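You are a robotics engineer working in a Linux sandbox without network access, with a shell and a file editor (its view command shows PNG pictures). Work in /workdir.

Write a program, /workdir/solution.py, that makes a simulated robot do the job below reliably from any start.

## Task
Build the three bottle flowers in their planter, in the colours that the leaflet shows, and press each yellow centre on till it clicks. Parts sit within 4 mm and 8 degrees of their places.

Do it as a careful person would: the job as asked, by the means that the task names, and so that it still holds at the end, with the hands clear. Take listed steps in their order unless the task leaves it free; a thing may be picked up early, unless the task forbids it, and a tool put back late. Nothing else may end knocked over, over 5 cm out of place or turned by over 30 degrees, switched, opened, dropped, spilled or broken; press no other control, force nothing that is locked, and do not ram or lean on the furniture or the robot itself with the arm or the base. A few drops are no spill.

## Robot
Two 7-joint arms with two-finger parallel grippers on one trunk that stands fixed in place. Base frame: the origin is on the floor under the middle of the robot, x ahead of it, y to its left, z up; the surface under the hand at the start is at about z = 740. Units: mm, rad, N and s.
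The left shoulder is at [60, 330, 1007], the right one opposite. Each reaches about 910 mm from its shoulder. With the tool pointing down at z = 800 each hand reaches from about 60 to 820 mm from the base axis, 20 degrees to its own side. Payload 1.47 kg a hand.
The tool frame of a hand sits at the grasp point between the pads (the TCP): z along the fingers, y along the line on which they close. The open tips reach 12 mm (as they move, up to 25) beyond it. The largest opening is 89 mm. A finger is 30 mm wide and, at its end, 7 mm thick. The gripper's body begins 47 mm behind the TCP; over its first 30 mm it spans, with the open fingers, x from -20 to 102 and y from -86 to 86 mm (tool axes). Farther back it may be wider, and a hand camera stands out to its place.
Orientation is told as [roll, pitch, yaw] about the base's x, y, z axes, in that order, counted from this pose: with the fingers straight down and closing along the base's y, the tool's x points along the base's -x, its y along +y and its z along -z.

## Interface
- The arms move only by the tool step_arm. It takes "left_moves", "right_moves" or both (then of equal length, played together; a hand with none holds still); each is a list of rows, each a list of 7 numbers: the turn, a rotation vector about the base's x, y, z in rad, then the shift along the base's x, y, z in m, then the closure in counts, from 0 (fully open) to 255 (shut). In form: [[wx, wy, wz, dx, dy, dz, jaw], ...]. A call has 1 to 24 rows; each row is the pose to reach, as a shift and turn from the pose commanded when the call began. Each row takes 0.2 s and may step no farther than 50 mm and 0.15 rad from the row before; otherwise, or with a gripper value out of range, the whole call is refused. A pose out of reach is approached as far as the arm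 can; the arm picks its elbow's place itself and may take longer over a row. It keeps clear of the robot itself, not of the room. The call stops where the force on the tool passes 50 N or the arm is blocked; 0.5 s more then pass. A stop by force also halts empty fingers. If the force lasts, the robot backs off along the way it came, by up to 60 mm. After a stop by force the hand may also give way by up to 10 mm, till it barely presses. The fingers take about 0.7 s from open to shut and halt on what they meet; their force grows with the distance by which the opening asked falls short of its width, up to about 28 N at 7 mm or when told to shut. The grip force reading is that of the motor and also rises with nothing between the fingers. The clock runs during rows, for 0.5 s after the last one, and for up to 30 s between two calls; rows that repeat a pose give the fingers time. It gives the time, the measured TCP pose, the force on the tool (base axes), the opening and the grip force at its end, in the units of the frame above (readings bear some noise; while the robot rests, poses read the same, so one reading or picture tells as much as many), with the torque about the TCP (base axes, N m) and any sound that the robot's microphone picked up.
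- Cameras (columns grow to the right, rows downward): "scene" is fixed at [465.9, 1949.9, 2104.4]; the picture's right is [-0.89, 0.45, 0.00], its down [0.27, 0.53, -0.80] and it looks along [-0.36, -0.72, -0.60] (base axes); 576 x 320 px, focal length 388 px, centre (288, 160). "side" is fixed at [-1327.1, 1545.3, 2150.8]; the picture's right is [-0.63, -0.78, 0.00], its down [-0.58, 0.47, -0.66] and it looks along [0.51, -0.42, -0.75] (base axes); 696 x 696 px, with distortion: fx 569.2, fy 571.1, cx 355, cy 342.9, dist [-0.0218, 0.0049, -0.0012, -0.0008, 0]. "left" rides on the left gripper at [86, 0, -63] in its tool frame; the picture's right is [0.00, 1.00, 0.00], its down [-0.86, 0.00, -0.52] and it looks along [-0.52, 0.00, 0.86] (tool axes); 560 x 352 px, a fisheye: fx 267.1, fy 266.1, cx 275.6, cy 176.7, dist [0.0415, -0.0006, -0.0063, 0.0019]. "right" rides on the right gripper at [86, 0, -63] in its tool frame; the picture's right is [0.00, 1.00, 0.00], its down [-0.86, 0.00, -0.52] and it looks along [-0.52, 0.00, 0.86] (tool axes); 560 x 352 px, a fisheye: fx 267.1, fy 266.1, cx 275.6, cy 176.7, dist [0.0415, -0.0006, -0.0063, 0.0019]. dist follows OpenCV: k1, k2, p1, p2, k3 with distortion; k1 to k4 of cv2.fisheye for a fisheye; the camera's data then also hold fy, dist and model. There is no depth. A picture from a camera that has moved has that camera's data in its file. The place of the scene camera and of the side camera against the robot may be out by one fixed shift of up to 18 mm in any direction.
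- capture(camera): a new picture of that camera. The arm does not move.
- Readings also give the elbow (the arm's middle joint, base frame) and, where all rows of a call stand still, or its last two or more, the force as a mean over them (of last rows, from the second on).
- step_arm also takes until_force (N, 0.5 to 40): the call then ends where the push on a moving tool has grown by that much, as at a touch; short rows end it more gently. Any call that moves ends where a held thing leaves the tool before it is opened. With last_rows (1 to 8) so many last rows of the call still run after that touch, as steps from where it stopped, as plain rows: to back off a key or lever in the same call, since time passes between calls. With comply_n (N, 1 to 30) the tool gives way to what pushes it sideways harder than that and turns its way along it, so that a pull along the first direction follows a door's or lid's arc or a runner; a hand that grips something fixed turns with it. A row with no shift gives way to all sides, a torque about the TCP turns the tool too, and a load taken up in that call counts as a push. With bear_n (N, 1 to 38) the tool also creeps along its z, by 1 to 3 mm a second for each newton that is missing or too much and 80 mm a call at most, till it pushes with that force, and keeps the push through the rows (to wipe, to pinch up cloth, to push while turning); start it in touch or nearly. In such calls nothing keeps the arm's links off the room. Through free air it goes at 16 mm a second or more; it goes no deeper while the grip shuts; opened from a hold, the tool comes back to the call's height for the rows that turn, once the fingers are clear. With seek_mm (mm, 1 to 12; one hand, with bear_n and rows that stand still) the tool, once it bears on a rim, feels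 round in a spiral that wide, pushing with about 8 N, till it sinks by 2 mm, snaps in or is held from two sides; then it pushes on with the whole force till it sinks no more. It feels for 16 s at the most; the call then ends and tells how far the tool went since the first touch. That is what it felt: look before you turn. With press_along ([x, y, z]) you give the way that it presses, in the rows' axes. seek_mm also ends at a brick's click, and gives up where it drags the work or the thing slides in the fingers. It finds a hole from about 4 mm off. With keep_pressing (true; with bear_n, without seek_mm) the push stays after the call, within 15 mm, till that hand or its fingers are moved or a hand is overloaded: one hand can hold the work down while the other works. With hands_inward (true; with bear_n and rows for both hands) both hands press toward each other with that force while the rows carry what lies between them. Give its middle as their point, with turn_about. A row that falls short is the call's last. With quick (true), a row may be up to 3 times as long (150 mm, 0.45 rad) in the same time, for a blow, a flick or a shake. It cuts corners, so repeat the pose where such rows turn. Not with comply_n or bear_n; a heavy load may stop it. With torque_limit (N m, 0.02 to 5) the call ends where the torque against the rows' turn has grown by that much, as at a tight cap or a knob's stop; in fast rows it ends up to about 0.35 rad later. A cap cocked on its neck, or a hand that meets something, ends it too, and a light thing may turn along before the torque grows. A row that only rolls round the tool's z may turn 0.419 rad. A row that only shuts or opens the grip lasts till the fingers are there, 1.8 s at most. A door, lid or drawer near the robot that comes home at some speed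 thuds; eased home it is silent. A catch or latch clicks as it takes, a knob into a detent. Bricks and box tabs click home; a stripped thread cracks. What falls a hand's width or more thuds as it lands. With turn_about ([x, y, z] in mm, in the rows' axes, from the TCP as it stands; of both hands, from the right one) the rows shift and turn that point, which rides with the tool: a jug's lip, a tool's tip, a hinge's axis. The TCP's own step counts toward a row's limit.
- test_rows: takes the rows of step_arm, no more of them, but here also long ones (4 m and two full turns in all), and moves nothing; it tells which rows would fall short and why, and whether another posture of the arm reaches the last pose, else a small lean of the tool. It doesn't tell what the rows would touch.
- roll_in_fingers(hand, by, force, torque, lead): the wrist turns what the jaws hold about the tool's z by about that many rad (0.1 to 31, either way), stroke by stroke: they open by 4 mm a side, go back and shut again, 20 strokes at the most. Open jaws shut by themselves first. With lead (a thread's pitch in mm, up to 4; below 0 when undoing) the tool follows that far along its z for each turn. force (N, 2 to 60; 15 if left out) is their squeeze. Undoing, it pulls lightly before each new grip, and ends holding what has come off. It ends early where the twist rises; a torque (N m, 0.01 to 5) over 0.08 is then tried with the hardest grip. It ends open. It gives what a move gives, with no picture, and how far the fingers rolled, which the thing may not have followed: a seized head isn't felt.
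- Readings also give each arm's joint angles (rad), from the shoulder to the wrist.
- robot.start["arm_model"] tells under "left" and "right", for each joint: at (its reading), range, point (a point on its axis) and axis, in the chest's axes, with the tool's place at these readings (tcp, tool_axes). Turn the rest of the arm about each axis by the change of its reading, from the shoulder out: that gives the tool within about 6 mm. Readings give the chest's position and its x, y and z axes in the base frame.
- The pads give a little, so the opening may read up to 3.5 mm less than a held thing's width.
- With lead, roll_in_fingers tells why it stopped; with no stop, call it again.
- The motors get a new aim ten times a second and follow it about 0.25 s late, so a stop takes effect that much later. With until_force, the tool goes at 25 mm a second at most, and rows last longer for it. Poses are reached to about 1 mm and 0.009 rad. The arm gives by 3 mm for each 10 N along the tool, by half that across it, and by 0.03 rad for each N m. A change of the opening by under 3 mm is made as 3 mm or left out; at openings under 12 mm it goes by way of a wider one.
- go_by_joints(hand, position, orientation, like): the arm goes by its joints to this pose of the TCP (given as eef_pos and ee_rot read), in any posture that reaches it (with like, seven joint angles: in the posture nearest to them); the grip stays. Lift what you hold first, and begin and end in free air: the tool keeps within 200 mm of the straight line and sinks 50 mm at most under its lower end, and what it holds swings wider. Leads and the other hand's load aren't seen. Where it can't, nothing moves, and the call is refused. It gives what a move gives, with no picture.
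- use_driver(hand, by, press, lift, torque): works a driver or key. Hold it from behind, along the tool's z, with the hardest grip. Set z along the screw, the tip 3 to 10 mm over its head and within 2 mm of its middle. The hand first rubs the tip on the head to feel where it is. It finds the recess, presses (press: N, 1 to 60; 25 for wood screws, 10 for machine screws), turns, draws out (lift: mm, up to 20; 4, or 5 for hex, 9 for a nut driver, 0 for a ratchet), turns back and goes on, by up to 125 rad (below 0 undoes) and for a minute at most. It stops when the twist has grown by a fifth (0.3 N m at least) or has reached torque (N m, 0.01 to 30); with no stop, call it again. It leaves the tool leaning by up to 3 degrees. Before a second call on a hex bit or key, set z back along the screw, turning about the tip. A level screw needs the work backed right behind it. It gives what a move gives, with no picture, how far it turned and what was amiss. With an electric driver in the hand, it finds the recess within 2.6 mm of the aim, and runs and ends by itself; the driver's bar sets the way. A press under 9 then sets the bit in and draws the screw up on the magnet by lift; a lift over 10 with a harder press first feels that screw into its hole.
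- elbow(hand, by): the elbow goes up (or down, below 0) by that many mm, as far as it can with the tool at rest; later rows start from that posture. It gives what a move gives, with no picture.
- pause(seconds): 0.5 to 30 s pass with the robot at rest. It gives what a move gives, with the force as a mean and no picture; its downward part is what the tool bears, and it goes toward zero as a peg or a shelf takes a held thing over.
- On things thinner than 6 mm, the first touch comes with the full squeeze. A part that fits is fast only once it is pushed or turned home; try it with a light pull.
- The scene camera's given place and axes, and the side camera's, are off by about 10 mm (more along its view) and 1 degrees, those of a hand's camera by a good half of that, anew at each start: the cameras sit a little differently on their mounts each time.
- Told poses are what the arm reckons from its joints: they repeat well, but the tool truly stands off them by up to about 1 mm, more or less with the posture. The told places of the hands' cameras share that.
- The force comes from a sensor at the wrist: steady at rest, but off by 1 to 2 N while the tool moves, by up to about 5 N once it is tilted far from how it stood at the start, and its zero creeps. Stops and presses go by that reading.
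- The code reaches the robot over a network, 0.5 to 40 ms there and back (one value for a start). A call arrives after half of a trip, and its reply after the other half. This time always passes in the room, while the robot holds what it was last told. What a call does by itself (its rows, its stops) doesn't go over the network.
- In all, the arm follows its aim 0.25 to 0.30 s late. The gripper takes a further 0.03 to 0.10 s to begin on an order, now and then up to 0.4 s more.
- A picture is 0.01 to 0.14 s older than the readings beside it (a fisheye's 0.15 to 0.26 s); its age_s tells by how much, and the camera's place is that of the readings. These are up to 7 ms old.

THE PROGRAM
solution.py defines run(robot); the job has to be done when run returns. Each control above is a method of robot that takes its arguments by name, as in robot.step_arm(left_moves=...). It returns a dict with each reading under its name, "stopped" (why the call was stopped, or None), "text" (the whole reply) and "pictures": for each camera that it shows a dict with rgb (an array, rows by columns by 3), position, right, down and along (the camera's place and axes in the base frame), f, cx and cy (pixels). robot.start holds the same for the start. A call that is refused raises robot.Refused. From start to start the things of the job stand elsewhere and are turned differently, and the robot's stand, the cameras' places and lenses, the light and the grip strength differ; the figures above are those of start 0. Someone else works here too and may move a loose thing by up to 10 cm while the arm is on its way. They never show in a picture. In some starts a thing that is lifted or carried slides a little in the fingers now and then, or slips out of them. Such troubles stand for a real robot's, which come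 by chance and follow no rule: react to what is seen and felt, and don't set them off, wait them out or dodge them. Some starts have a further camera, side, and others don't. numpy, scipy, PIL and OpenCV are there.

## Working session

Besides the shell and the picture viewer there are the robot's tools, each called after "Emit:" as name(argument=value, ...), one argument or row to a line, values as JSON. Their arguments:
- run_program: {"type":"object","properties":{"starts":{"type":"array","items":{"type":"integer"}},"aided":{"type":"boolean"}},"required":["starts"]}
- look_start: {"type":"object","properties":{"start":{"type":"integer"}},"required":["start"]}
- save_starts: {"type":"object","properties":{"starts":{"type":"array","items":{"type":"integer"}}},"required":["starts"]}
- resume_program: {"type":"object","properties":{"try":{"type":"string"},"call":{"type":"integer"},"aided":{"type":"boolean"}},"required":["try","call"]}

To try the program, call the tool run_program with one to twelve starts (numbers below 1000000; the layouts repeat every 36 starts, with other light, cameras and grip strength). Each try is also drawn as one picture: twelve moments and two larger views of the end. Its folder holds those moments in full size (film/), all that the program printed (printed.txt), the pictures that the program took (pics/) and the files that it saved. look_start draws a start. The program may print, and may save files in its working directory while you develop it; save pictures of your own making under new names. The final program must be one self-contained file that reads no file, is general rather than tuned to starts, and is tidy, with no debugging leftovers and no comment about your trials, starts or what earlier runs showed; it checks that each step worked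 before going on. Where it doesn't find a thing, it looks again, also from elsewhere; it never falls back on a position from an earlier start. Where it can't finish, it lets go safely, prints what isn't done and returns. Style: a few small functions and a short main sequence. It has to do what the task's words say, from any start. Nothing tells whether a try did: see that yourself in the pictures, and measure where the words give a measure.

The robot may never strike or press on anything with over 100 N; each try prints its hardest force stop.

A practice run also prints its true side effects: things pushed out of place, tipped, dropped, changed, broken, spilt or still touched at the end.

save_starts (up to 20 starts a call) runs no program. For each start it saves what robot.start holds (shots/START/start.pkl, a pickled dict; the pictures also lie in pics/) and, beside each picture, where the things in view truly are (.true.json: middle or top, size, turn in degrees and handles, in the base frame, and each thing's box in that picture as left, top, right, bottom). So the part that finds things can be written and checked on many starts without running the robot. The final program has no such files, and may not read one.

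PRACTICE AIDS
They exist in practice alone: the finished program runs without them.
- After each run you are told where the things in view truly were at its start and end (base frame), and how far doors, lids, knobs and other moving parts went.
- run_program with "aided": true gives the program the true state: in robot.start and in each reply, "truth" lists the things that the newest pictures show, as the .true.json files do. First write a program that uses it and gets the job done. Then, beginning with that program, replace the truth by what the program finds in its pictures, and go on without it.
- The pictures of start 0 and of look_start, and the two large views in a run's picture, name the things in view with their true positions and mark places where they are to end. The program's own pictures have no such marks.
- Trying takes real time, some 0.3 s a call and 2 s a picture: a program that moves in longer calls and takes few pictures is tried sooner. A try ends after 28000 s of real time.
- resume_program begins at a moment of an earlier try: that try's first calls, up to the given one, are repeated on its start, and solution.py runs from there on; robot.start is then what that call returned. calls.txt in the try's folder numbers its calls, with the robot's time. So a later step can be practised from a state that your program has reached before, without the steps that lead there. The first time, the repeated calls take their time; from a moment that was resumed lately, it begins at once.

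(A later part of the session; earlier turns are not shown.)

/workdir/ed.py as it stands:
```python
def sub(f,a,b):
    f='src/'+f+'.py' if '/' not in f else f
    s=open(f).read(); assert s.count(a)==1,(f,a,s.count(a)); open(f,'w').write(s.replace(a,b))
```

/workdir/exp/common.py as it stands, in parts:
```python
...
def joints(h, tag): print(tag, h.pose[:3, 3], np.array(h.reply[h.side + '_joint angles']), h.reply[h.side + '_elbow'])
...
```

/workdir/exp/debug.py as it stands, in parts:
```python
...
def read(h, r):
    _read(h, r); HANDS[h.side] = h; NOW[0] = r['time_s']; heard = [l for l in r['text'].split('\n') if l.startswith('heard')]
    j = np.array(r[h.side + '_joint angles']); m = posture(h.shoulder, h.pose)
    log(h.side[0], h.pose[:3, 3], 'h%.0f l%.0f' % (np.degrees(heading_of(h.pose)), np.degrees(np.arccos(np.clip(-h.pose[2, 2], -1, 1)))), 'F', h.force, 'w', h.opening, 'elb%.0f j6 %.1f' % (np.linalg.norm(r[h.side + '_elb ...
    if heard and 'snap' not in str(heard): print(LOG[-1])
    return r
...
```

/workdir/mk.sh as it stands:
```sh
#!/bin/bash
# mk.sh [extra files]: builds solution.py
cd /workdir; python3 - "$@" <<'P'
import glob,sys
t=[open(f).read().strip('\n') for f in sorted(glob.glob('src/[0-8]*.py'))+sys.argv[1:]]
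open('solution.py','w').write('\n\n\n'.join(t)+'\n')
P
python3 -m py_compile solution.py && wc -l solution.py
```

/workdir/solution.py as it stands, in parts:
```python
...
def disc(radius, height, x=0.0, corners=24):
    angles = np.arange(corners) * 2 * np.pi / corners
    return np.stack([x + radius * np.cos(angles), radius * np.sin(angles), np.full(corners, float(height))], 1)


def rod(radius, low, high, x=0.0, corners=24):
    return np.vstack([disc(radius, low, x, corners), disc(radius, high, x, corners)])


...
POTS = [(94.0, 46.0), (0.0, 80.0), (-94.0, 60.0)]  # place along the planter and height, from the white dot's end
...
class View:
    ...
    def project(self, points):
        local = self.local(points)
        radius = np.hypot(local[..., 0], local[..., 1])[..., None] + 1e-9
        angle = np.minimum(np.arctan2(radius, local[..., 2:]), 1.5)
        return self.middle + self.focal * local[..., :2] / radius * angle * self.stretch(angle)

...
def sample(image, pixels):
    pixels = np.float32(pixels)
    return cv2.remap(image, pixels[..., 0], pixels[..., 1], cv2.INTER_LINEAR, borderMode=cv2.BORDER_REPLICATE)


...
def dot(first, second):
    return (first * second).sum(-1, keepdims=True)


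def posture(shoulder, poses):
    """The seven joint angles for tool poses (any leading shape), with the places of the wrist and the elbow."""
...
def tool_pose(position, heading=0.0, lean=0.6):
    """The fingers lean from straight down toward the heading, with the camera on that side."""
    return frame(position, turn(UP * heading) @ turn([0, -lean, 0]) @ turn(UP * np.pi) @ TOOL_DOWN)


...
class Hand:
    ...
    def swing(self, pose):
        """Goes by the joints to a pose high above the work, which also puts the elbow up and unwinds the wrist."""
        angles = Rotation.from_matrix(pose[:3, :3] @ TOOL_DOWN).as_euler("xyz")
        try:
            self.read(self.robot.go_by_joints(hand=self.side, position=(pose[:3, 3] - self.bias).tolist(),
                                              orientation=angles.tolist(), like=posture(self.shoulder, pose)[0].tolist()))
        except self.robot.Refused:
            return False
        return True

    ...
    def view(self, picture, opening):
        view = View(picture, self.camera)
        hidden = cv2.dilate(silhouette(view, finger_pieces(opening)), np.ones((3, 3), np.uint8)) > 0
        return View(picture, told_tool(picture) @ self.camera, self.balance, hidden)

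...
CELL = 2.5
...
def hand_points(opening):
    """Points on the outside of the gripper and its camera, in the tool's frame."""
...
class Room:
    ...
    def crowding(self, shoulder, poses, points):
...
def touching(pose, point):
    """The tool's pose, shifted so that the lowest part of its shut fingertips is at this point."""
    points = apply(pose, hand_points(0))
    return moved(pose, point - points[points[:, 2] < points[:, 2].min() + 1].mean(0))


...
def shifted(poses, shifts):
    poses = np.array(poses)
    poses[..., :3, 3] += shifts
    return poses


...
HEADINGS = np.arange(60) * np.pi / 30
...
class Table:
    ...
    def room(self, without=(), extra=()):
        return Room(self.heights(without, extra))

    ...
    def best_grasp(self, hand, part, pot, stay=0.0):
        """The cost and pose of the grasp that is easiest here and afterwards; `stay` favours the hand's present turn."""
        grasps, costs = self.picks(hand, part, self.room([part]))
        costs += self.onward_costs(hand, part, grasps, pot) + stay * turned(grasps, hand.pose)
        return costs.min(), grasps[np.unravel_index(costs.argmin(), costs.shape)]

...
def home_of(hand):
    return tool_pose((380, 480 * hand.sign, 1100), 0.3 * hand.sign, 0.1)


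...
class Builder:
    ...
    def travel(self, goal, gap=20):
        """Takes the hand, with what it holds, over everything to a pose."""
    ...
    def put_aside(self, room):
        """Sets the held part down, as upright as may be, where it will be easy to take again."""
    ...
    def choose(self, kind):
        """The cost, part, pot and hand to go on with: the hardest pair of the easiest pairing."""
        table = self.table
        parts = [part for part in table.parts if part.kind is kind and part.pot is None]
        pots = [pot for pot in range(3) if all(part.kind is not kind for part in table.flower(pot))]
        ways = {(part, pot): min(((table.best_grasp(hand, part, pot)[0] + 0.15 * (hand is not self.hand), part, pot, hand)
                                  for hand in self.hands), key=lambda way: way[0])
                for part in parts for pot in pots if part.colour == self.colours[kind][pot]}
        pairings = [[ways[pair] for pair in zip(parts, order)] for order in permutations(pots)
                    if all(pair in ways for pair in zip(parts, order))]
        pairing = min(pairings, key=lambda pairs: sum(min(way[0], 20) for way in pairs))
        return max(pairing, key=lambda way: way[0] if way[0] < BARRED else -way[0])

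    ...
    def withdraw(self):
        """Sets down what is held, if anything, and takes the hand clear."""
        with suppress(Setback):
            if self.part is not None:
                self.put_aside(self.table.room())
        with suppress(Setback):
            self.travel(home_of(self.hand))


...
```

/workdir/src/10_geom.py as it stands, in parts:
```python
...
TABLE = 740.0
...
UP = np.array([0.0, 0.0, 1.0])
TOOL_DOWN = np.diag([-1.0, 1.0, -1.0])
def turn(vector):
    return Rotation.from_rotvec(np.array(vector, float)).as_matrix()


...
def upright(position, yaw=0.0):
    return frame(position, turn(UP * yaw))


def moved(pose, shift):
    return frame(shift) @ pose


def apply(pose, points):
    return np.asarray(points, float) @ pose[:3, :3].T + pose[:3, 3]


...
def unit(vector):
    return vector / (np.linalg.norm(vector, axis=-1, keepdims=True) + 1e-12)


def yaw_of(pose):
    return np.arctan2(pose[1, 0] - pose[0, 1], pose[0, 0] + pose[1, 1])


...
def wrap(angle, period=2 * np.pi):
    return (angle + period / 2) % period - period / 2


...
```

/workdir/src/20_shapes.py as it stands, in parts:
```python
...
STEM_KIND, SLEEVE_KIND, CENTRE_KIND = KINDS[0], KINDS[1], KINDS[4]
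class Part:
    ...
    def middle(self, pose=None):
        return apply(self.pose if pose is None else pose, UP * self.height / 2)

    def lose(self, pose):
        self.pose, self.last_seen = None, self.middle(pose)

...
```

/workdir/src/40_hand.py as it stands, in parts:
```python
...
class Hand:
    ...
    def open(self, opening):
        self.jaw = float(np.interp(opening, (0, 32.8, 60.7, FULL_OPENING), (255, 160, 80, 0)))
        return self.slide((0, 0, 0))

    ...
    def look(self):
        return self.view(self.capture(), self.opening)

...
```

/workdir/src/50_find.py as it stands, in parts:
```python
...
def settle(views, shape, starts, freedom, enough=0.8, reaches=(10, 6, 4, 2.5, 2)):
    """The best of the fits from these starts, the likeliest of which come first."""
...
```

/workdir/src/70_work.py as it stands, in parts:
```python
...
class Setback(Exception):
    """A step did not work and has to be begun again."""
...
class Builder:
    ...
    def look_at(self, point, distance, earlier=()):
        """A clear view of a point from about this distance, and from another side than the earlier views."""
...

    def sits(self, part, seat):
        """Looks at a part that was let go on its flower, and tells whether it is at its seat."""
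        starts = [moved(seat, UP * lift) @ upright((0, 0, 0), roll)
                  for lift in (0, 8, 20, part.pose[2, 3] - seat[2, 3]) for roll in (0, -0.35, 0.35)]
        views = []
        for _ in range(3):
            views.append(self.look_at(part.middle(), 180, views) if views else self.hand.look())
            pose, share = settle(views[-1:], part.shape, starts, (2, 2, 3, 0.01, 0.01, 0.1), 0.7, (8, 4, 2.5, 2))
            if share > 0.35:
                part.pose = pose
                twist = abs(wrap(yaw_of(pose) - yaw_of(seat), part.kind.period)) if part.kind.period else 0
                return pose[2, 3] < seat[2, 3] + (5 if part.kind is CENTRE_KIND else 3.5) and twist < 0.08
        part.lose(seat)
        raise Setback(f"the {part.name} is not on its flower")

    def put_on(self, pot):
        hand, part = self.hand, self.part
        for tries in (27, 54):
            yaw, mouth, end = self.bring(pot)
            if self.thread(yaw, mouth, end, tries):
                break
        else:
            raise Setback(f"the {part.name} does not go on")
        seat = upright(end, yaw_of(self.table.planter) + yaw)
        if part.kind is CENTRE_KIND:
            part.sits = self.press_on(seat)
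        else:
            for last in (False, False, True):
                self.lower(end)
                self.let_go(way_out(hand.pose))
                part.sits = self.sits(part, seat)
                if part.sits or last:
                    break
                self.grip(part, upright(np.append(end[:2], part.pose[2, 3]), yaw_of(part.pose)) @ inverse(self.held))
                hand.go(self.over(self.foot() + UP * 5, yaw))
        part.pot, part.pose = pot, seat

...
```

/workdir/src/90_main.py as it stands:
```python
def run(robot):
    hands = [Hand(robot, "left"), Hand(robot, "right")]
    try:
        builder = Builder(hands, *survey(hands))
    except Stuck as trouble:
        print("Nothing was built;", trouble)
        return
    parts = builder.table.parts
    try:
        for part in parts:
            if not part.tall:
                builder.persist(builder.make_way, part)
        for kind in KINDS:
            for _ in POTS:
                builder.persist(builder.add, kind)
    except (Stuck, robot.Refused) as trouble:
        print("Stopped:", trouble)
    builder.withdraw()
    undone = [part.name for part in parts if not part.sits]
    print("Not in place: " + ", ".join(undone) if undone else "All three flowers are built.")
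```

View /workdir/v/a.png

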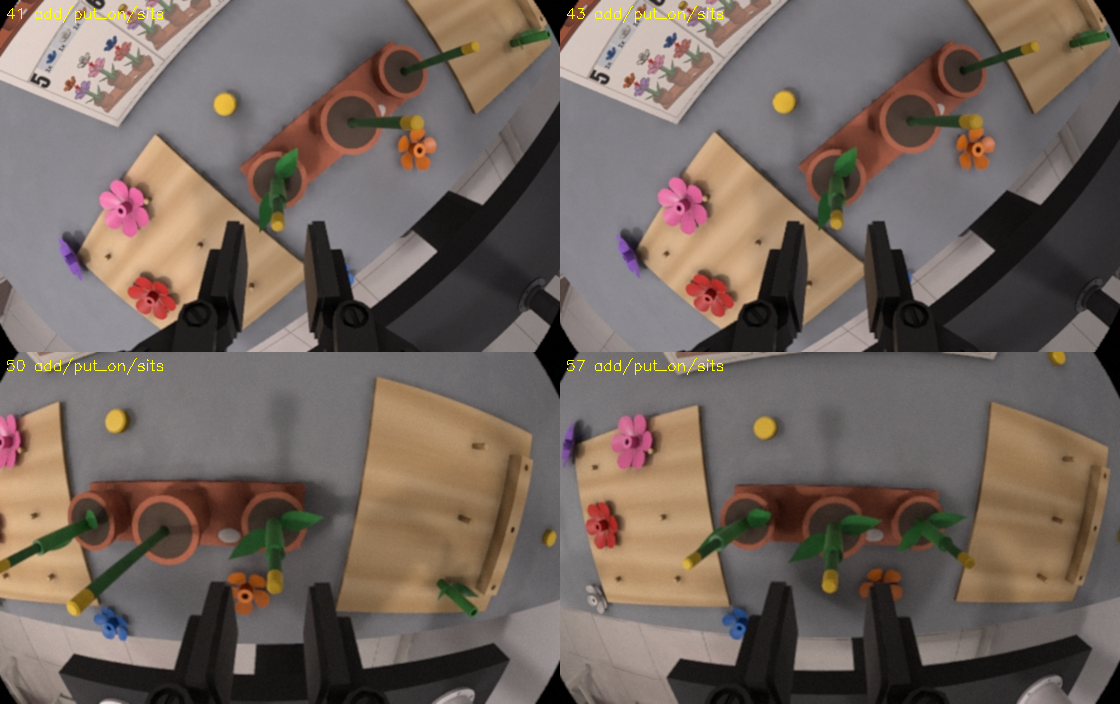

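```bash
cd /workdir && python3 - <<'P'
s=open('src/70_work.py').read()
a=s.index('    def sits'); b=s.index('    def put_on')
s=s[:a]+'''    def sits(self, part, seat):
        """Tells whether a part that was let go on its flower is at its seat; in doubt it looks from other sides."""
        starts = [moved(seat, UP * lift) @ upright((0, 0, 0), roll)
                  for lift in (0, 8, 20, part.pose[2, 3] - seat[2, 3]) for roll in (0, -0.35, 0.35)]
        views, seen, slack = [], False, 5 if part.kind is CENTRE_KIND else 3.5
        for _ in range(3):
            views.append(self.look_at(part.middle(), 180, views) if views else self.hand.look())
            pose, share = settle(views[-2:], part.shape, starts, (2, 2, 3, 0.01, 0.01, 0.1), 0.7, (8, 4, 2.5, 2))
            if share > 0.35:
                part.pose, seen = pose, True
                twist = abs(wrap(yaw_of(pose) - yaw_of(seat), part.kind.period)) if part.kind.period else 0
                if pose[2, 3] < seat[2, 3] + slack and twist < 0.08:
                    return True
        if not seen:
            part.lose(seat)
            raise Setback(f"the {part.name} is not on its flower")
        return False

'''+s[b:]
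open('src/70_work.py','w').write(s)
P
cat src/10_geom.py src/35_arm.py src/50_find.py
```

```text
from contextlib import suppress
from copy import copy
from dataclasses import dataclass
from functools import lru_cache
from itertools import permutations

import cv2
import numpy as np
from scipy.ndimage import gaussian_filter
from scipy.optimize import least_squares
from scipy.spatial.transform import Rotation

# ---------------------------------------------------------------- frames (mm, rad)

TABLE = 740.0
FULL_OPENING = 88.9
UP = np.array([0.0, 0.0, 1.0])
TOOL_DOWN = np.diag([-1.0, 1.0, -1.0])


def turn(vector):
    return Rotation.from_rotvec(np.array(vector, float)).as_matrix()


def turn_vector(matrix):
    return Rotation.from_matrix(matrix).as_rotvec()


def frame(position=(0, 0, 0), rotation=np.eye(3)):
    pose = np.eye(4)
    pose[:3, :3], pose[:3, 3] = rotation, position
    return pose


def upright(position, yaw=0.0):
    return frame(position, turn(UP * yaw))


def moved(pose, shift):
    return frame(shift) @ pose


def apply(pose, points):
    return np.asarray(points, float) @ pose[:3, :3].T + pose[:3, 3]


def inverse(pose):
    return np.linalg.inv(pose)


def unit(vector):
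    return vector / (np.linalg.norm(vector, axis=-1, keepdims=True) + 1e-12)


def yaw_of(pose):
    return np.arctan2(pose[1, 0] - pose[0, 1], pose[0, 0] + pose[1, 1])


def tilt_of(pose):
    return np.arccos(np.clip(pose[2, 2], -1, 1))


def wrap(angle, period=2 * np.pi):
    return (angle + period / 2) % period - period / 2


def ramp(value, low, high):
    return np.clip((value - low) / (high - low), 0, 1)

# ---------------------------------------------------------------- the arm, with its elbow up

UPPER_ARM, FOREARM, FARTHEST = 297.7, 351.2, 640.0


def dot(first, second):
    return (first * second).sum(-1, keepdims=True)


def posture(shoulder, poses):
    """The seven joint angles for tool poses (any leading shape), with the places of the wrist and the elbow."""
    tool_x, tool_z = poses[..., :3, 0], poses[..., :3, 2]
    flange = poses[..., :3, 3] - 247 * tool_z
    offset = unit((flange - shoulder) * (1, 1, 0))
    for _ in range(6):
        wrist = flange - 76 * offset
        ahead = unit(wrist - shoulder)
        above = unit(UP - ahead * ahead[..., 2:])
        span = np.linalg.norm(wrist - shoulder, axis=-1, keepdims=True)
        rise, fall = (np.arccos(np.clip((a * a + span * span - b * b) / (2 * a * span), -1, 1))
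                      for a, b in ((UPPER_ARM, FOREARM), (FOREARM, UPPER_ARM)))
        forearm = ahead * np.cos(fall + 0.222) - above * np.sin(fall + 0.222)
        offset = unit(offset + unit(forearm - tool_z * dot(forearm, tool_z)))
    sideways, sign = np.cross(above, ahead), np.sign(shoulder[1])
    angles = [-sign * np.arctan2(ahead[..., 1:2], ahead[..., :1]), np.arccos(ahead[..., 2:]) - rise - 0.177, 0 * span,
              rise + fall + 0.4, -sign * np.arctan2(dot(tool_z, sideways), dot(tool_z, np.cross(sideways, forearm))),
              np.arccos(dot(forearm, tool_z)),
              sign * np.arctan2(dot(np.cross(tool_x, offset), tool_z), dot(offset, tool_x))]
    elbow = shoulder + UPPER_ARM * (ahead * np.cos(rise) + above * np.sin(rise))
    return np.concatenate(angles, -1), wrist, elbow
# ---------------------------------------------------------------- finding things

CELL = 2.5
GRID = np.stack(np.meshgrid(np.arange(150, 1050, CELL), np.arange(-760, 780, CELL), indexing="ij"), -1)


def plan_map(views, colour, height, doubt=0.3):
    """How far the views agree that each cell of the grid has this colour at this height."""
    total, count = np.zeros(GRID.shape[:2], np.float32), np.zeros(GRID.shape[:2], np.float32)
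    for view in views:
        pixels = view.project(np.insert(GRID[::4, ::4], 2, height, axis=2))
        pixels = cv2.remap(np.float32(pixels), *np.float32(np.indices(total.shape)[::-1] / 4), cv2.INTER_LINEAR,
                           borderMode=cv2.BORDER_REPLICATE)
        seen = view.sees(pixels)
        total += sample(view.likeness(colour), pixels) * seen
        count += seen
    return total / (count + doubt)


def spots(score, radius, count):
    """The places of the best round patches in a map."""
    inner, outer = (cv2.GaussianBlur(score, (0, 0), radius * k / CELL) for k in (0.5, 1.2))
    score, size = inner - outer, 2 * int(radius / CELL) + 1
    rows, columns = np.nonzero((score == cv2.dilate(score, np.ones((size, size), np.uint8))) & (score > 0.04))
    return GRID[rows, columns][np.argsort(-score[rows, columns])[:count]]


def oblong(score, depth, length, yaws, allowed=True):
    """The pose on the table of the best oblong patch in a map; it is `length` long along its own y."""
    along = np.linspace(-0.45, 0.45, 8)
    score, best = cv2.GaussianBlur(score, (0, 0), 1.5), (-np.inf, None)
    for yaw in yaws:
        kernel = np.zeros((2 * int(length / 2 / CELL) + 15,) * 2, np.float32)
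        for side in (-1, 1):
            for gap, weight in ((-6, 1), (6, -1)):
                marks = np.vstack([box((side * (depth / 2 + gap),), along * length, (0,)),
                                   box(along * depth, (side * (length / 2 + gap),), (0,))]) @ turn(UP * yaw).T
                np.add.at(kernel, tuple(np.int32(np.round(marks[:, :2] / CELL)).T + len(kernel) // 2), weight)
        match = cv2.filter2D(score, -1, kernel) * allowed
        if match.max() > best[0]:
            best = match.max(), upright([*GRID[np.unravel_index(match.argmax(), match.shape)], TABLE], yaw)
    return best[1]


def best_views(views, point, count=4):
    seeing = [view for view in views if view.sees(view.project(point + box((-15, 15), (-15, 15), (0,)))).all()]
    return sorted(seeing, key=lambda view: np.linalg.norm(view.local(point)))[:count]


def settle(views, shape, starts, freedom, enough=0.8, reaches=(10, 6, 4, 2.5, 2)):
    """The best of the fits from these starts, the likeliest of which come first."""
    best = starts[0], 0.0
    for start in starts:
        result = fit(views, shape, start, freedom, reaches)
        if result[1] > best[1] + 0.02:
            best = result
        if best[1] > enough:
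            break
    return best


def find_planter(views):
    guess = oblong(plan_map(views, "clay", TABLE + 13), 70, 250, np.arange(0, np.pi, 0.1))
    starts = [guess @ upright((0, 0, 0), yaw) for yaw in (-np.pi / 2, np.pi / 2)]
    return settle(best_views(views, guess[:3, 3], 6), PLANTER, starts, (15, 15, 2, 0, 0, 0.1), 1)


def find_leaflet(views, planter):
    behind = (GRID[..., 0] > planter[0, 3]) & (abs(GRID[..., 1] - planter[1, 3]) < 300)
    guess = oblong(plan_map(views, "white", TABLE + 3), 20, 420, np.arange(-0.6, 0.6, 0.04), behind)
    return fit(views, LEAFLET, guess @ frame((-10, 0, 0)), (15, 15, 0, 0, 0, 0.05), (10, 6, 4, 2))


def read_leaflet(views, leaflet, kind):
    """The colours of a kind of ring, pot by pot, as they are printed."""
    def chroma(rgb):
        return np.array([rgb[0] - (rgb[1] + rgb[2]) / 2, 0.866 * (rgb[1] - rgb[2])])

    def tint(view, spot):
        patch, around = (sample(view.rgb, view.project(apply(leaflet @ SHEET, box(
            (0,), spot[0] + np.linspace(-wide, wide, 15), spot[1] + np.linspace(-high, high, 15))))[None])[0]
            for wide, high in ((9, 4), (25, 40)))
        return chroma(patch.mean(0) / np.percentile(around, 85, axis=0))

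    def kinship(colours):
        hues = [np.exp(1j * np.radians(HUES[colour][0])) if colour in HUES else 0j for colour in colours]
        return sum(t @ (hue.real, hue.imag) / (np.linalg.norm(t) + 0.05) for t, hue in zip(tints, hues))

    tints = [sum(tint(view, spot) for view in best_views(views, apply(leaflet @ SHEET, (0, *spot)), 3))
             for spot in PRINTED_RINGS[kind.name]]
    return max(permutations(kind.colours), key=kinship)


def rest_poses(part, place, fallen=False):
    """Ways in which a part may rest over this place, the likeliest first."""
    period = part.kind.period
    ways = [turn(UP * yaw) for yaw in (np.arange(0, period, 0.53 if part.tall else period / 2.9) if period else [0])]
    if not part.tall:
        tips = [turn(UP * way) @ turn([0.45, 0, 0]) @ turn(-UP * way) for way in np.arange(5) * np.pi / 2.5]
        ways += [tip @ way for tip in tips for way in ways]
        ways += [way @ turn([np.pi, 0, 0]) for way in ways if fallen and period]
    if fallen:
        rolls = (0, np.pi) if part.tall else (0, period / 2) if period else (0,)
        ways += [turn(UP * way) @ turn([tilt, 0, 0]) @ turn(UP * roll) for tilt in (1.57, 1.05, 2.1)
                 for way in np.arange(12) * np.pi / 6 for roll in rolls]
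    lows = [((part.corners - UP * part.height / 2) @ way.T)[:, 2].min() for way in ways]
    return [frame(place - UP * low, way) @ frame(-UP * part.height / 2) for way, low in zip(ways, lows)]


def find_parts(views, part, count):
    """Up to so many poses of standing parts like this one, the surest first."""
    heights = {STEM_KIND: (800, 840, 875), SLEEVE_KIND: (785, 815)}.get(part.kind, (753,))
    score, found = np.min([plan_map(views, part.colour, height) for height in heights], axis=0), []
    for place in spots(score, 8 if part.tall else part.radius, count + 4):
        starts = rest_poses(part, np.append(place, TABLE + (9 if part.tall else 5)))
        freedom = (8, 8, 5, 0.01, 0.01, 0.3) if part.tall else (8, 8, 5, 0.15, 0.15, 0.3)
        pose, share = settle(best_views(views, part.middle(starts[0]), 5), part.shape, starts, freedom)
        if share > 0.35 and all(np.linalg.norm((pose - other)[:2, 3]) > 20 for _, other in found):
            found.append((share, pose))
        if sum(share > 0.6 for share, _ in found) >= count:
            break
    return [pose for _, pose in sorted(found, key=lambda result: -result[0])[:count]]


def poses_along(cloud, part):
    """Poses of a stem that lies along a cloud of points, either way round."""
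    middle, line = cloud.mean(0), np.linalg.svd(cloud - cloud.mean(0), full_matrices=False)[2][0]
    ways = [turn(UP * np.arctan2(y, x)) @ turn([0, np.arccos(z), 0]) for x, y, z in (line, -line)]
    return [frame(middle, way) @ frame(-UP * (part.height / 2 + shift)) for shift in (-8, -28, 12) for way in ways]


def without_backdrop(view, part):
    """The same picture without those patches of a part's colour that are too large for it."""
    mask = cv2.morphologyEx(np.uint8(view.likeness(part.colour) > 0.5), cv2.MORPH_OPEN, np.ones((5, 5), np.uint8))
    _, labels, stats, _ = cv2.connectedComponentsWithStats(mask)
    size = np.hypot(2 * part.radius, part.height) * view.focal[0] / (view.pose[2, 3] - TABLE)
    return view.hiding(mask * (stats[labels, cv2.CC_STAT_AREA] > 1.5 * size ** 2))


def filled(views, part, pose):
    """How much of a part's silhouettes shows its colour."""
    masks = [silhouette(view, pieces_of(part.shape, pose)) > 0 for view in views]
    shown = sum(view.likeness(part.colour)[mask & ~view.hidden].sum() for view, mask in zip(views, masks))
    return shown / (np.sum(masks) + 1)


def find_stray(views, part):
    """The pose of a part that may lie anywhere and any way up, or None."""
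    heights = np.arange(TABLE + 5, TABLE + 200, 7)
    views = [without_backdrop(view, part) for view in views]
    layers = np.stack([np.float32(plan_map(views, part.colour, height, 1) > 0.55) for height in heights], -1)
    where = np.argwhere(layers)
    cloud = np.column_stack([GRID[where[:, 0], where[:, 1]], heights[where[:, 2]]])
    inner, outer = (gaussian_filter(layers, (part.radius * k / CELL,) * 2 + (1,))[tuple(where.T)] for k in (0.5, 1.2))
    density, best = inner - outer, (None, 0.35)
    for _ in range(4):
        if len(cloud) < 20 or best[1] > 0.55:
            break
        peak = cloud[density.argmax()]
        near = np.linalg.norm(cloud - peak, axis=1) < max(part.height, 2 * part.radius)
        if part.kind is STEM_KIND:
            starts = poses_along(cloud[near], part)
        else:
            starts = rest_poses(part, np.append(cloud[near, :2].mean(0), TABLE + 5), True)
            starts += [moved(start, UP * (peak[2] - part.middle(start)[2])) for start in starts if peak[2] > TABLE + 35]
        result = settle(views, part.shape, starts, (8, 8, 6, 0.15, 0.15, 0.25), 1 if part.tall else 0.8)
        if result[1] > best[1] and filled(views, part, result[0]) > 0.3:
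            best = result
        cloud, density = cloud[~near], density[~near]
    return best[0]


def hole_side(views, part):
    """The pose of a centre, turned over if the views show the hole in its foot at the other end."""
    votes = 0
    for view in views:
        facing = unit(view.pose[:3, 3] - part.middle()) @ part.pose[:3, 2]
        inner, outer = (sample(view.hsv[..., 2], view.project(apply(part.pose, disc(radius, part.height * (facing > 0))))[None])
                        for radius in (2, 9))
        votes += facing * (ramp(inner.min() / np.median(outer), 0.7, 0.9) - 0.5)
    return part.pose if votes >= 0 else part.pose @ frame(UP * part.height, turn([np.pi, 0, 0]))


def find_kit(views):
    """All the parts; those that the views don't show have no pose."""
    parts = []
    for kind in KINDS:
        for colour in dict.fromkeys(kind.colours):
            alike = [Part(kind, colour) for _ in range(kind.colours.count(colour))]
            for part, pose in zip(alike, find_parts(views, alike[0], len(alike))):
                part.pose = pose
            parts += alike
    return parts
```

```bash
cd /workdir && sed -n 90,160p src/60_plan.py; cat src/65_table.py; sed -n 172,178p src/70_work.py
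```

```text
        best = np.inf, None, False
        for height in np.arange(max(hand.pose[2, 3], goal[2, 3]), 1300, 25):
            goals = [within_reach(hand.shoulder, moved(end, UP * (height - end[2, 3]))) for end in (hand.pose, goal)]
            legs = [np.array(hand.path(start, end, 30)) for start, end in zip((hand.pose, *goals), (*goals, goal))]
            strains = [strain(hand.shoulder, leg).max() for leg in legs]
            cost = height / 200 + sum(strains) + 3 * sum(self.crowding(hand.shoulder, shifted(leg, -UP * sink), points).max()
                                                         for leg, sink in zip(legs, (0, gap, 0)))
            best = min(best, (cost, goals + [goal], max(strains) < BARRED), key=lambda way: way[0])
            if best[0] < height / 200 + 0.6:
                break
        return best[1:]


def within_reach(shoulder, pose, spare=8):
    for _ in range(4):
        arm = posture(shoulder, pose)[1] - shoulder
        pose = moved(pose, -unit(arm * (1, 1, 0)) * max(0, np.linalg.norm(arm) - FARTHEST + spare))
    return pose


def grip_pose(width, heading, lean):
    """The tool's pose with the lower corner of the fingertips at height 0 and the pads beside the z axis."""
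    pose, tip = tool_pose((0, 0, 0), heading, lean), 12 + finger_advance(width)
    pad = apply(pose, (-6 * np.clip(lean / 0.3, -1, 1), 0, tip - 6))
    corner = (tip - 3) * np.cos(lean) + 12 * abs(np.sin(lean)) + 3
    return moved(pose, (-pad[0], -pad[1], corner))


def touching(pose, point):
    """The tool's pose, shifted so that the lowest part of its shut fingertips is at this point."""
    points = apply(pose, hand_points(0))
    return moved(pose, point - points[points[:, 2] < points[:, 2].min() + 1].mean(0))


def lean_in_hand(held):
    """The tool's lean when a part that is held like this stands upright."""
    return np.arctan2(held[0, 2], -held[2, 2])


def setting_down(part, held, opening):
    """The tool's pose that has the held part as nearly upright as a level top at the origin allows, and its cost."""
    lean, best = lean_in_hand(held), (None, np.inf)
    for allowed in np.linspace(np.clip(lean, -1.3, 1.3), 0, 20):
        pose = frame(rotation=held[:3, :3].T @ turn([0, allowed - lean, 0]))
        low, lowest = (apply(pose, points)[:, 2].min() for points in (apply(held, part.corners), hand_points(opening)))
        drop = max(0, low - lowest + 1)
        cost = abs(allowed - lean) + drop / 25
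        if cost < best[1]:
            best = moved(pose, (*-part.middle(pose @ held)[:2], drop - low)), cost
    return best


def way_out(poses):
    """The most upward direction in which open fingers come off a part."""
    return unit(UP - poses[..., :3, 1] * poses[..., 2:3, 1])


def turned(poses, other):
    """A measure of how far poses are turned from another: 1.4 for each radian."""
    return np.linalg.norm((poses - other)[..., :3, :3], axis=(-1, -2))


def shifted(poses, shifts):
    poses = np.array(poses)
    poses[..., :3, 3] += shifts
    return poses
# ---------------------------------------------------------------- the work table

HEADINGS = np.arange(60) * np.pi / 30
LEANS = {-0.55: 4, -0.35: 3, -0.2: 2, 0: 0.5, 0.15: 0.15, 0.3: 0, 0.45: 0, 0.6: 0.15, 0.75: 0.6, 0.9: 3}  # and costs
LOW_LEANS = np.arange(-0.45, 1, 0.15)  # as far as the hand can lean with its fingertips on the table


@lru_cache
def all_grips(kind):
    """The ways to hold a standing part, in its frame, by lean and heading."""
    return shifted([[grip_pose(kind.width, heading, lean) for heading in HEADINGS] for lean in LEANS], UP * kind.grip)


def sections(part):
    """The outlines on which the fingers can close when a part has fallen."""
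    heights = {STEM_KIND: (110, 95, 130, 80, 145, 50, 20), SLEEVE_KIND: (58, 68, 50)}.get(part.kind)
    return [apply(part.pose, points) for points in
            ([disc(part.kind.width / 2, height, corners=60) for height in heights] if heights else [part.corners])]


def contacts(points, axis, heading):
    """How much askew level fingers meet an outline round this axis, and the middle between where they meet it."""
    across = turn(UP * heading)[:, 1]
    near, far = (points[side > side.max() - 0.3].mean(0) for side in (points @ across, -points @ across))
    return max(np.linalg.norm(np.cross(unit(far - near), across)), abs(axis @ across)), (near + far) / 2


def yaws_of(kind):
    """The turns against the planter in which a part looks as in the leaflet."""
    return kind.yaw + np.arange(0, 2 * np.pi - 0.01, kind.period or HEADINGS[1])


class Table:
    """What is known of the planter, the fixtures and the parts."""

    def __init__(self, planter, leaflet, wood, parts):
        self.planter, self.leaflet, self.wood, self.parts = planter, leaflet, wood, parts
        self.boards = np.zeros(wood.shape, np.uint8)
        stems = np.array([part.pose[:3, 3] for part in parts if part.kind is STEM_KIND])
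        line = np.linalg.svd(stems - stems.mean(0))[2][0]
        fixtures = [apply(upright(stems.mean(0), np.arctan2(line[1], line[0])), RACK_BAR)]
        fixtures += [SLEEVE_PEG + part.pose[:3, 3] for part in parts if part.kind is SLEEVE_KIND]
        for contour in cv2.findContours(np.uint8(wood > 0.6), cv2.RETR_EXTERNAL, cv2.CHAIN_APPROX_SIMPLE)[0]:
            if cv2.contourArea(contour) * CELL ** 2 > 150 ** 2:
                middle, _, angle = outline = cv2.minAreaRect(contour)
                cv2.fillConvexPoly(self.boards, np.int32(np.round(cv2.boxPoints(outline))), 1)
                board = upright([*GRID[0, 0] + np.flip(middle) * CELL, TABLE], wrap(-np.radians(angle), np.pi / 2))
                if np.linalg.norm(board[:3, 3] - stems.mean(0)) > 250:
                    fixtures += [apply(board, peg) for peg in RING_PEGS]
        self.ground = paint(np.float32(TABLE + 9 * self.boards), fixtures + [apply(leaflet, slab) for slab in EASEL])
        wall = max(planter[1, 3] - PLANTER_TO_WALL, stems[:, 1].mean() - RACK_TO_WALL, GRID[0, 0, 1])
        self.ground[GRID[..., 1] <= wall] = np.float32(2000)
        self.between = cv2.fillConvexPoly(0 * self.boards, cv2.convexHull(cv2.findNonZero(self.boards)), 1)

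    def pieces(self, without=()):
        return [piece for part in self.parts if part.pose is not None and part not in without
                for piece in pieces_of(part.shape, part.pose)]

    def heights(self, without=(), extra=()):
        return paint(self.ground.copy(), [*pieces_of(PLANTER, self.planter), *self.pieces(without), *extra])

    def room(self, without=(), extra=()):
        return Room(self.heights(without, extra))

    def flower(self, pot):
        return [part for part in self.parts if part.pot == pot]

    def on_pot(self, pot, height, yaw=0.0):
        return self.planter @ upright((POTS[pot][0], 0, POTS[pot][1] + height), yaw)

    def built(self, last):
        """The pieces of all three flowers as they will stand once this kind of part is on them."""
        return [piece for kind in KINDS[:KINDS.index(last) + 1] for pot in range(3)
                for piece in pieces_of(kind.shape(""), self.on_pot(pot, kind.seat, kind.yaw))]

    def move_planter(self, pose):
        for part in self.parts:
            if part.pot is not None:
                part.pose = pose @ inverse(self.planter) @ part.pose
        self.planter = pose

    def resting_place(self, hand, part, held, level, room):
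        """The easiest tool pose that is `level` over a free place between or on the boards."""
        heights, resting = self.heights(), level @ held
        bare = self.between & (heights == TABLE + 9 * self.boards) & (cv2.dilate(heights, None) == cv2.erode(heights, None))
        size = np.hypot(*apply(resting, part.corners)[:, :2].T).max()
        spare = cv2.distanceTransform(np.uint8(bare), cv2.DIST_L2, 5)[::10, ::10] * CELL - size
        spots, spare = np.dstack([GRID, heights])[::10, ::10][spare > 0], spare[spare > 0]
        places = np.array([[upright(spot, yaw) for yaw in HEADINGS[::5]] for spot in spots])
        prices = (2 * ramp(spare, 60, 0) ** 2 + np.linalg.norm(spots - self.planter[:3, 3], axis=1) / 1000)[:, None]
        if part.tall and tilt_of(resting) > 1:  # it is easiest to take again with its foot pointing out and aside
            prices = prices + 3 * abs(dot((places @ resting)[..., :3, 2], unit(spots - hand.shoulder)[:, None])[..., 0] + 0.4)
        costs = room.cost(hand.shoulder, shifted(places @ level, UP * 2), hand_points(part.kind.play), base=prices)
        return places[np.unravel_index(costs.argmin(), costs.shape)] @ level

    def best_drag(self, hand, part):
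        """The cost, tool pose and shift with which shut fingertips on top of a part draw it into the open."""
        heights, room, skin = self.heights([part]), self.room([part]), apply(part.pose, part.skin)
        clutter = cv2.GaussianBlur(np.clip(heights - skin[:, 2].min(), 0, 60) + 15 * (1 - self.between), (0, 0), 25 / CELL)
        top = part.middle() + UP * (part.kind.width if part.tall else part.height) / 2
        tools = np.array([touching(tool_pose(top, heading, lean), top) for heading in HEADINGS[::3] for lean in (0, 0.3, 0.6)])
        ways = []
        for shift in np.vstack([disc(length, 0, corners=12) for length in (45, 90)]):
            steps = shift * np.linspace(0, 1, 7)[:, None]
            caught = np.clip(heights[cells(skin + steps[:, None])] - skin[:, 2] - 3, 0, 10).mean(1)
            costs = np.max([room.cost(hand.shoulder, shifted(tools, step + UP * 2), hand_points(0)) for step in steps[::2]], 0)
            cost = costs.min() + 20 * (caught.max() - caught[0]) + clutter[cells(skin + shift)].mean()
            ways.append((cost, tools[costs.argmin()], shift))
        return min(ways, key=lambda way: way[0])

    def fallen_grasps(self, part):
        """Tool poses from above in which the fingers close squarely on a fallen part, with their costs."""
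        grasps, costs, axis = [], [], part.pose[:3, 2]
        for points in sections(part):
            ways = [(*contacts(points, axis, heading), heading) for heading in HEADINGS + np.arctan2(axis[1], axis[0])]
            for skew, point, heading in sorted(ways, key=lambda way: way[0])[:2 if part.tall else 24]:
                point[2] = np.clip(self.ground[cells(point)] + 1, point[2] - 8, point[2] - 1.5)
                grasps += [moved(grip_pose(part.width(), heading, lean), point) for lean in LOW_LEANS]
                costs += [min((skew / 0.08) ** 2, 20)] * len(LOW_LEANS)
        return np.array(grasps), np.array(costs)

    def picks(self, hand, part, room):
        """Tool poses to grip a part with where it is, each a little higher if it lacks room, and their costs."""
        if part.fallen():
            grasps, base = self.fallen_grasps(part)
        else:
            on_edges = 0.5 + 0.5 * np.cos(8 * HEADINGS)  # the sleeve has eight faces, and rolls if gripped between them
            grasps = part.pose @ all_grips(part.kind)
            base = np.array([*LEANS.values()])[:, None] + on_edges * (part.kind is SLEEVE_KIND)
        for miss in part.misses:
            base = base + 3 * ramp(turned(grasps, miss), 1.0, 0.3)
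        costs = np.full(base.shape, BARRED)
        for lift, price in ((0, 0), (3, 1), (3, 4), (3, 12)):
            grasps = shifted(grasps, UP * lift * (costs >= BARRED)[..., None])
            lifted = shifted(grasps, way_out(grasps) * part.kind.draw)
            costs = np.minimum(costs, room.cost(hand.shoulder, grasps, hand_points(part.play()), lifted,
                                                base + price + BARRED * (costs < BARRED)))
        return grasps, costs

    def best_grasp(self, hand, part, pot, stay=0.0):
        """The cost and pose of the grasp that is easiest here and afterwards; `stay` favours the hand's present turn."""
        grasps, costs = self.picks(hand, part, self.room([part]))
        costs += self.onward_costs(hand, part, grasps, pot) + stay * turned(grasps, hand.pose)
        return costs.min(), grasps[np.unravel_index(costs.argmin(), costs.shape)]

    def place_costs(self, hand, kind, pot, poses):
        lifted = shifted(poses, UP * (kind.mouth - kind.seat + 12))
        return self.room(self.flower(pot)).cost(hand.shoulder, poses, hand_points(kind.play), lifted)

    def onward_costs(self, hand, part, grasps, pot):
        """For each grasp, the cost of going on to this pot, or with no pot, of setting the part down upright."""
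        kind = part.kind
        if not part.fallen():
            costs = 0 * grasps[..., 0, 0] if pot is None else \
                self.place_costs(hand, kind, pot, self.on_pot(pot, kind.seat, kind.yaw) @ all_grips(kind))
            ways = len(yaws_of(kind))
            return np.tile(costs.reshape(len(LEANS), ways, -1).min(1), ways)
        if kind is STEM_KIND and pot is not None:
            seats = np.array([self.on_pot(pot, kind.seat, yaw) for yaw in HEADINGS[::2]])
            return self.place_costs(hand, kind, pot, seats[:, None] @ inverse(part.pose) @ grasps).min(0)
        if kind is STEM_KIND or pot is not None:
            return np.full(len(grasps), 0 if pot is None else BARRED)
        return np.array([4 * setting_down(part, inverse(grasp) @ part.pose, part.play())[1] for grasp in grasps])
    def check_grip(self):
        if self.part is not None and not self.holding():
            part, self.part = self.part, None
            part.lose(self.hand.pose @ self.held)
            raise Setback(f"the {part.name} has slipped out of the fingers")

    def measure_grip(self, view, wary=True):
```

```bash
cd /workdir && awk 'length>120{print FILENAME":"FNR": "length": "$0}' src/*.py
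```

```text
src/20_shapes.py:43: 123:            + [piece for x, height in POTS for piece in (rod(31, height - 10, height, x, 32), rod(27, 15, height - 10, x))]}
src/30_vision.py:132: 124:     across = sample(cv2.GaussianBlur(view.rgb, (0, 0), 0.8), pixels[:, None] + normals[:, None] * np.arange(-5, 6)[:, None])
src/40_hand.py:91: 122:                                               orientation=angles.tolist(), like=posture(self.shoulder, pose)[0].tolist()))
src/50_find.py:178: 128:         inner, outer = (sample(view.hsv[..., 2], view.project(apply(part.pose, disc(radius, part.height * (facing > 0))))[None])
src/60_plan.py:95: 125:             cost = height / 200 + sum(strains) + 3 * sum(self.crowding(hand.shoulder, shifted(leg, -UP * sink), points).max()
src/65_table.py:85: 124:         bare = self.between & (heights == TABLE + 9 * self.boards) & (cv2.dilate(heights, None) == cv2.erode(heights, None))
src/65_table.py:92: 126:             prices = prices + 3 * abs(dot((places @ resting)[..., :3, 2], unit(spots - hand.shoulder)[:, None])[..., 0] + 0.4)
src/65_table.py:99: 123:         clutter = cv2.GaussianBlur(np.clip(heights - skin[:, 2].min(), 0, 60) + 15 * (1 - self.between), (0, 0), 25 / CELL)
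src/65_table.py:101: 127:         tools = np.array([touching(tool_pose(top, heading, lean), top) for heading in HEADINGS[::3] for lean in (0, 0.3, 0.6)])
src/65_table.py:106: 127:             costs = np.max([room.cost(hand.shoulder, shifted(tools, step + UP * 2), hand_points(0)) for step in steps[::2]], 0)
src/65_table.py:141: 121:         """The cost and pose of the grasp that is easiest here and afterwards; `stay` favours the hand's present turn."""
src/70_work.py:453: 122:         ways = {(part, pot): min(((table.best_grasp(hand, part, pot)[0] + 0.15 * (hand is not self.hand), part, pot, hand)
```

```bash
cd /workdir && python3 - <<'P'
from ed import sub
sub('20_shapes','''           + [piece for x, height in POTS for piece in (rod(31, height - 10, height, x, 32), rod(27, 15, height - 10, x))]}''',
'''           + [piece for x, top in POTS for piece in (rod(31, top - 10, top, x, 32), rod(27, 15, top - 10, x))]}''')
sub('30_vision','''    across = sample(cv2.GaussianBlur(view.rgb, (0, 0), 0.8), pixels[:, None] + normals[:, None] * np.arange(-5, 6)[:, None])
''','''    smooth = cv2.GaussianBlur(view.rgb, (0, 0), 0.8)
    across = sample(smooth, pixels[:, None] + normals[:, None] * np.arange(-5, 6)[:, None])
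''')
sub('40_hand','''        angles = Rotation.from_matrix(pose[:3, :3] @ TOOL_DOWN).as_euler("xyz")
        try:
            self.read(self.robot.go_by_joints(hand=self.side, position=(pose[:3, 3] - self.bias).tolist(),
                                              orientation=angles.tolist(), like=posture(self.shoulder, pose)[0].tolist()))
''','''        angles, joints = Rotation.from_matrix(pose[:3, :3] @ TOOL_DOWN).as_euler("xyz"), posture(self.shoulder, pose)[0]
        try:
            self.read(self.robot.go_by_joints(hand=self.side, position=(pose[:3, 3] - self.bias).tolist(),
                                              orientation=angles.tolist(), like=joints.tolist()))
''')
sub('50_find','''        inner, outer = (sample(view.hsv[..., 2], view.project(apply(part.pose, disc(radius, part.height * (facing > 0))))[None])
                        for radius in (2, 9))
''','''        circles = [view.project(apply(part.pose, disc(radius, part.height * (facing > 0)))) for radius in (2, 9)]
        inner, outer = sample(view.hsv[..., 2], circles)
''')
sub('60_plan','''            cost = height / 200 + sum(strains) + 3 * sum(self.crowding(hand.shoulder, shifted(leg, -UP * sink), points).max()
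                                                         for leg, sink in zip(legs, (0, gap, 0)))
''','''            crowding = [self.crowding(hand.shoulder, shifted(leg, -UP * sink), points).max()
                        for leg, sink in zip(legs, (0, gap, 0))]
            cost = height / 200 + sum(strains) + 3 * sum(crowding)
''')
sub('65_table','''        bare = self.between & (heights == TABLE + 9 * self.boards) & (cv2.dilate(heights, None) == cv2.erode(heights, None))
''','''        flat = cv2.dilate(heights, None) == cv2.erode(heights, None)
        bare = self.between & flat & (heights == TABLE + 9 * self.boards)
''')
sub('65_table','''            prices = prices + 3 * abs(dot((places @ resting)[..., :3, 2], unit(spots - hand.shoulder)[:, None])[..., 0] + 0.4)
''','''            outward = dot((places @ resting)[..., :3, 2], unit(spots - hand.shoulder)[:, None])[..., 0]
            prices = prices + 3 * abs(outward + 0.4)
''')
sub('65_table','''        clutter = cv2.GaussianBlur(np.clip(heights - skin[:, 2].min(), 0, 60) + 15 * (1 - self.between), (0, 0), 25 / CELL)
''','''        clutter = np.clip(heights - skin[:, 2].min(), 0, 60) + 15 * (1 - self.between)
        clutter = cv2.GaussianBlur(clutter, (0, 0), 25 / CELL)
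''')
sub('65_table','''        tools = np.array([touching(tool_pose(top, heading, lean), top) for heading in HEADINGS[::3] for lean in (0, 0.3, 0.6)])
''','''        tools = np.array([touching(tool_pose(top, heading, lean), top)
                          for heading in HEADINGS[::3] for lean in (0, 0.3, 0.6)])
''')
sub('65_table','''            costs = np.max([room.cost(hand.shoulder, shifted(tools, step + UP * 2), hand_points(0)) for step in steps[::2]], 0)
''','''            costs = np.max([room.cost(hand.shoulder, shifted(tools, step + UP * 2), hand_points(0))
                            for step in steps[::2]], 0)
''')
sub('65_table','''"""The cost and pose of the grasp that is easiest here and afterwards; `stay` favours the hand's present turn."""''',
'''"""The cost and pose of the grasp that is easiest here and afterwards; `stay` is the price of turning."""''')
sub('65_table','''            on_edges = 0.5 + 0.5 * np.cos(8 * HEADINGS)  # the sleeve has eight faces, and rolls if gripped between them''',
'''            on_corner = 0.5 + 0.5 * np.cos(8 * HEADINGS)  # the sleeve has eight faces and rolls if gripped between them''')
sub('65_table',"+ on_edges * (part","+ on_corner * (part")
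sub('70_work','''        table = self.table
        parts = [part for part in table.parts if part.kind is kind and part.pot is None]''','''        def way(part, pot, hand):
            return table.best_grasp(hand, part, pot)[0] + 0.15 * (hand is not self.hand), part, pot, hand

        table = self.table
        parts = [part for part in table.parts if part.kind is kind and part.pot is None]''')
sub('70_work','''        ways = {(part, pot): min(((table.best_grasp(hand, part, pot)[0] + 0.15 * (hand is not self.hand), part, pot, hand)
                                  for hand in self.hands), key=lambda way: way[0])
''','''        ways = {(part, pot): min((way(part, pot, hand) for hand in self.hands), key=lambda way: way[0])
''')
sub('70_work','''        with suppress(Setback):
            if self.part is not None:
                self.put_aside(self.table.room())
        with suppress(Setback):
            self.travel(home_of(self.hand))''','''        for _ in range(3):
            with suppress(Setback, self.hand.robot.Refused):
                if self.part is not None:
                    self.put_aside(self.table.room())
                return self.travel(home_of(self.hand))''')
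s=open('src/10_geom.py').read()
open('src/10_geom.py','w').write('''"""Builds three flowers in their planter: stems, leaf sleeves, large rings, small rings and centres, in that order.

The hand cameras find everything by fitting known shapes to coloured edges. Each part is gripped, measured in the
fingers, threaded by feel and checked by sight or by its click. A part that was moved or dropped is searched for.
"""
'''+s)
P
./mk.sh src/90_main.py exp/debug.py; awk 'length>120{print FILENAME":"FNR": "length}' src/*.py; python3 -m pyflakes solution.py 2>/dev/null | head
```

```text
1726 solution.py
```

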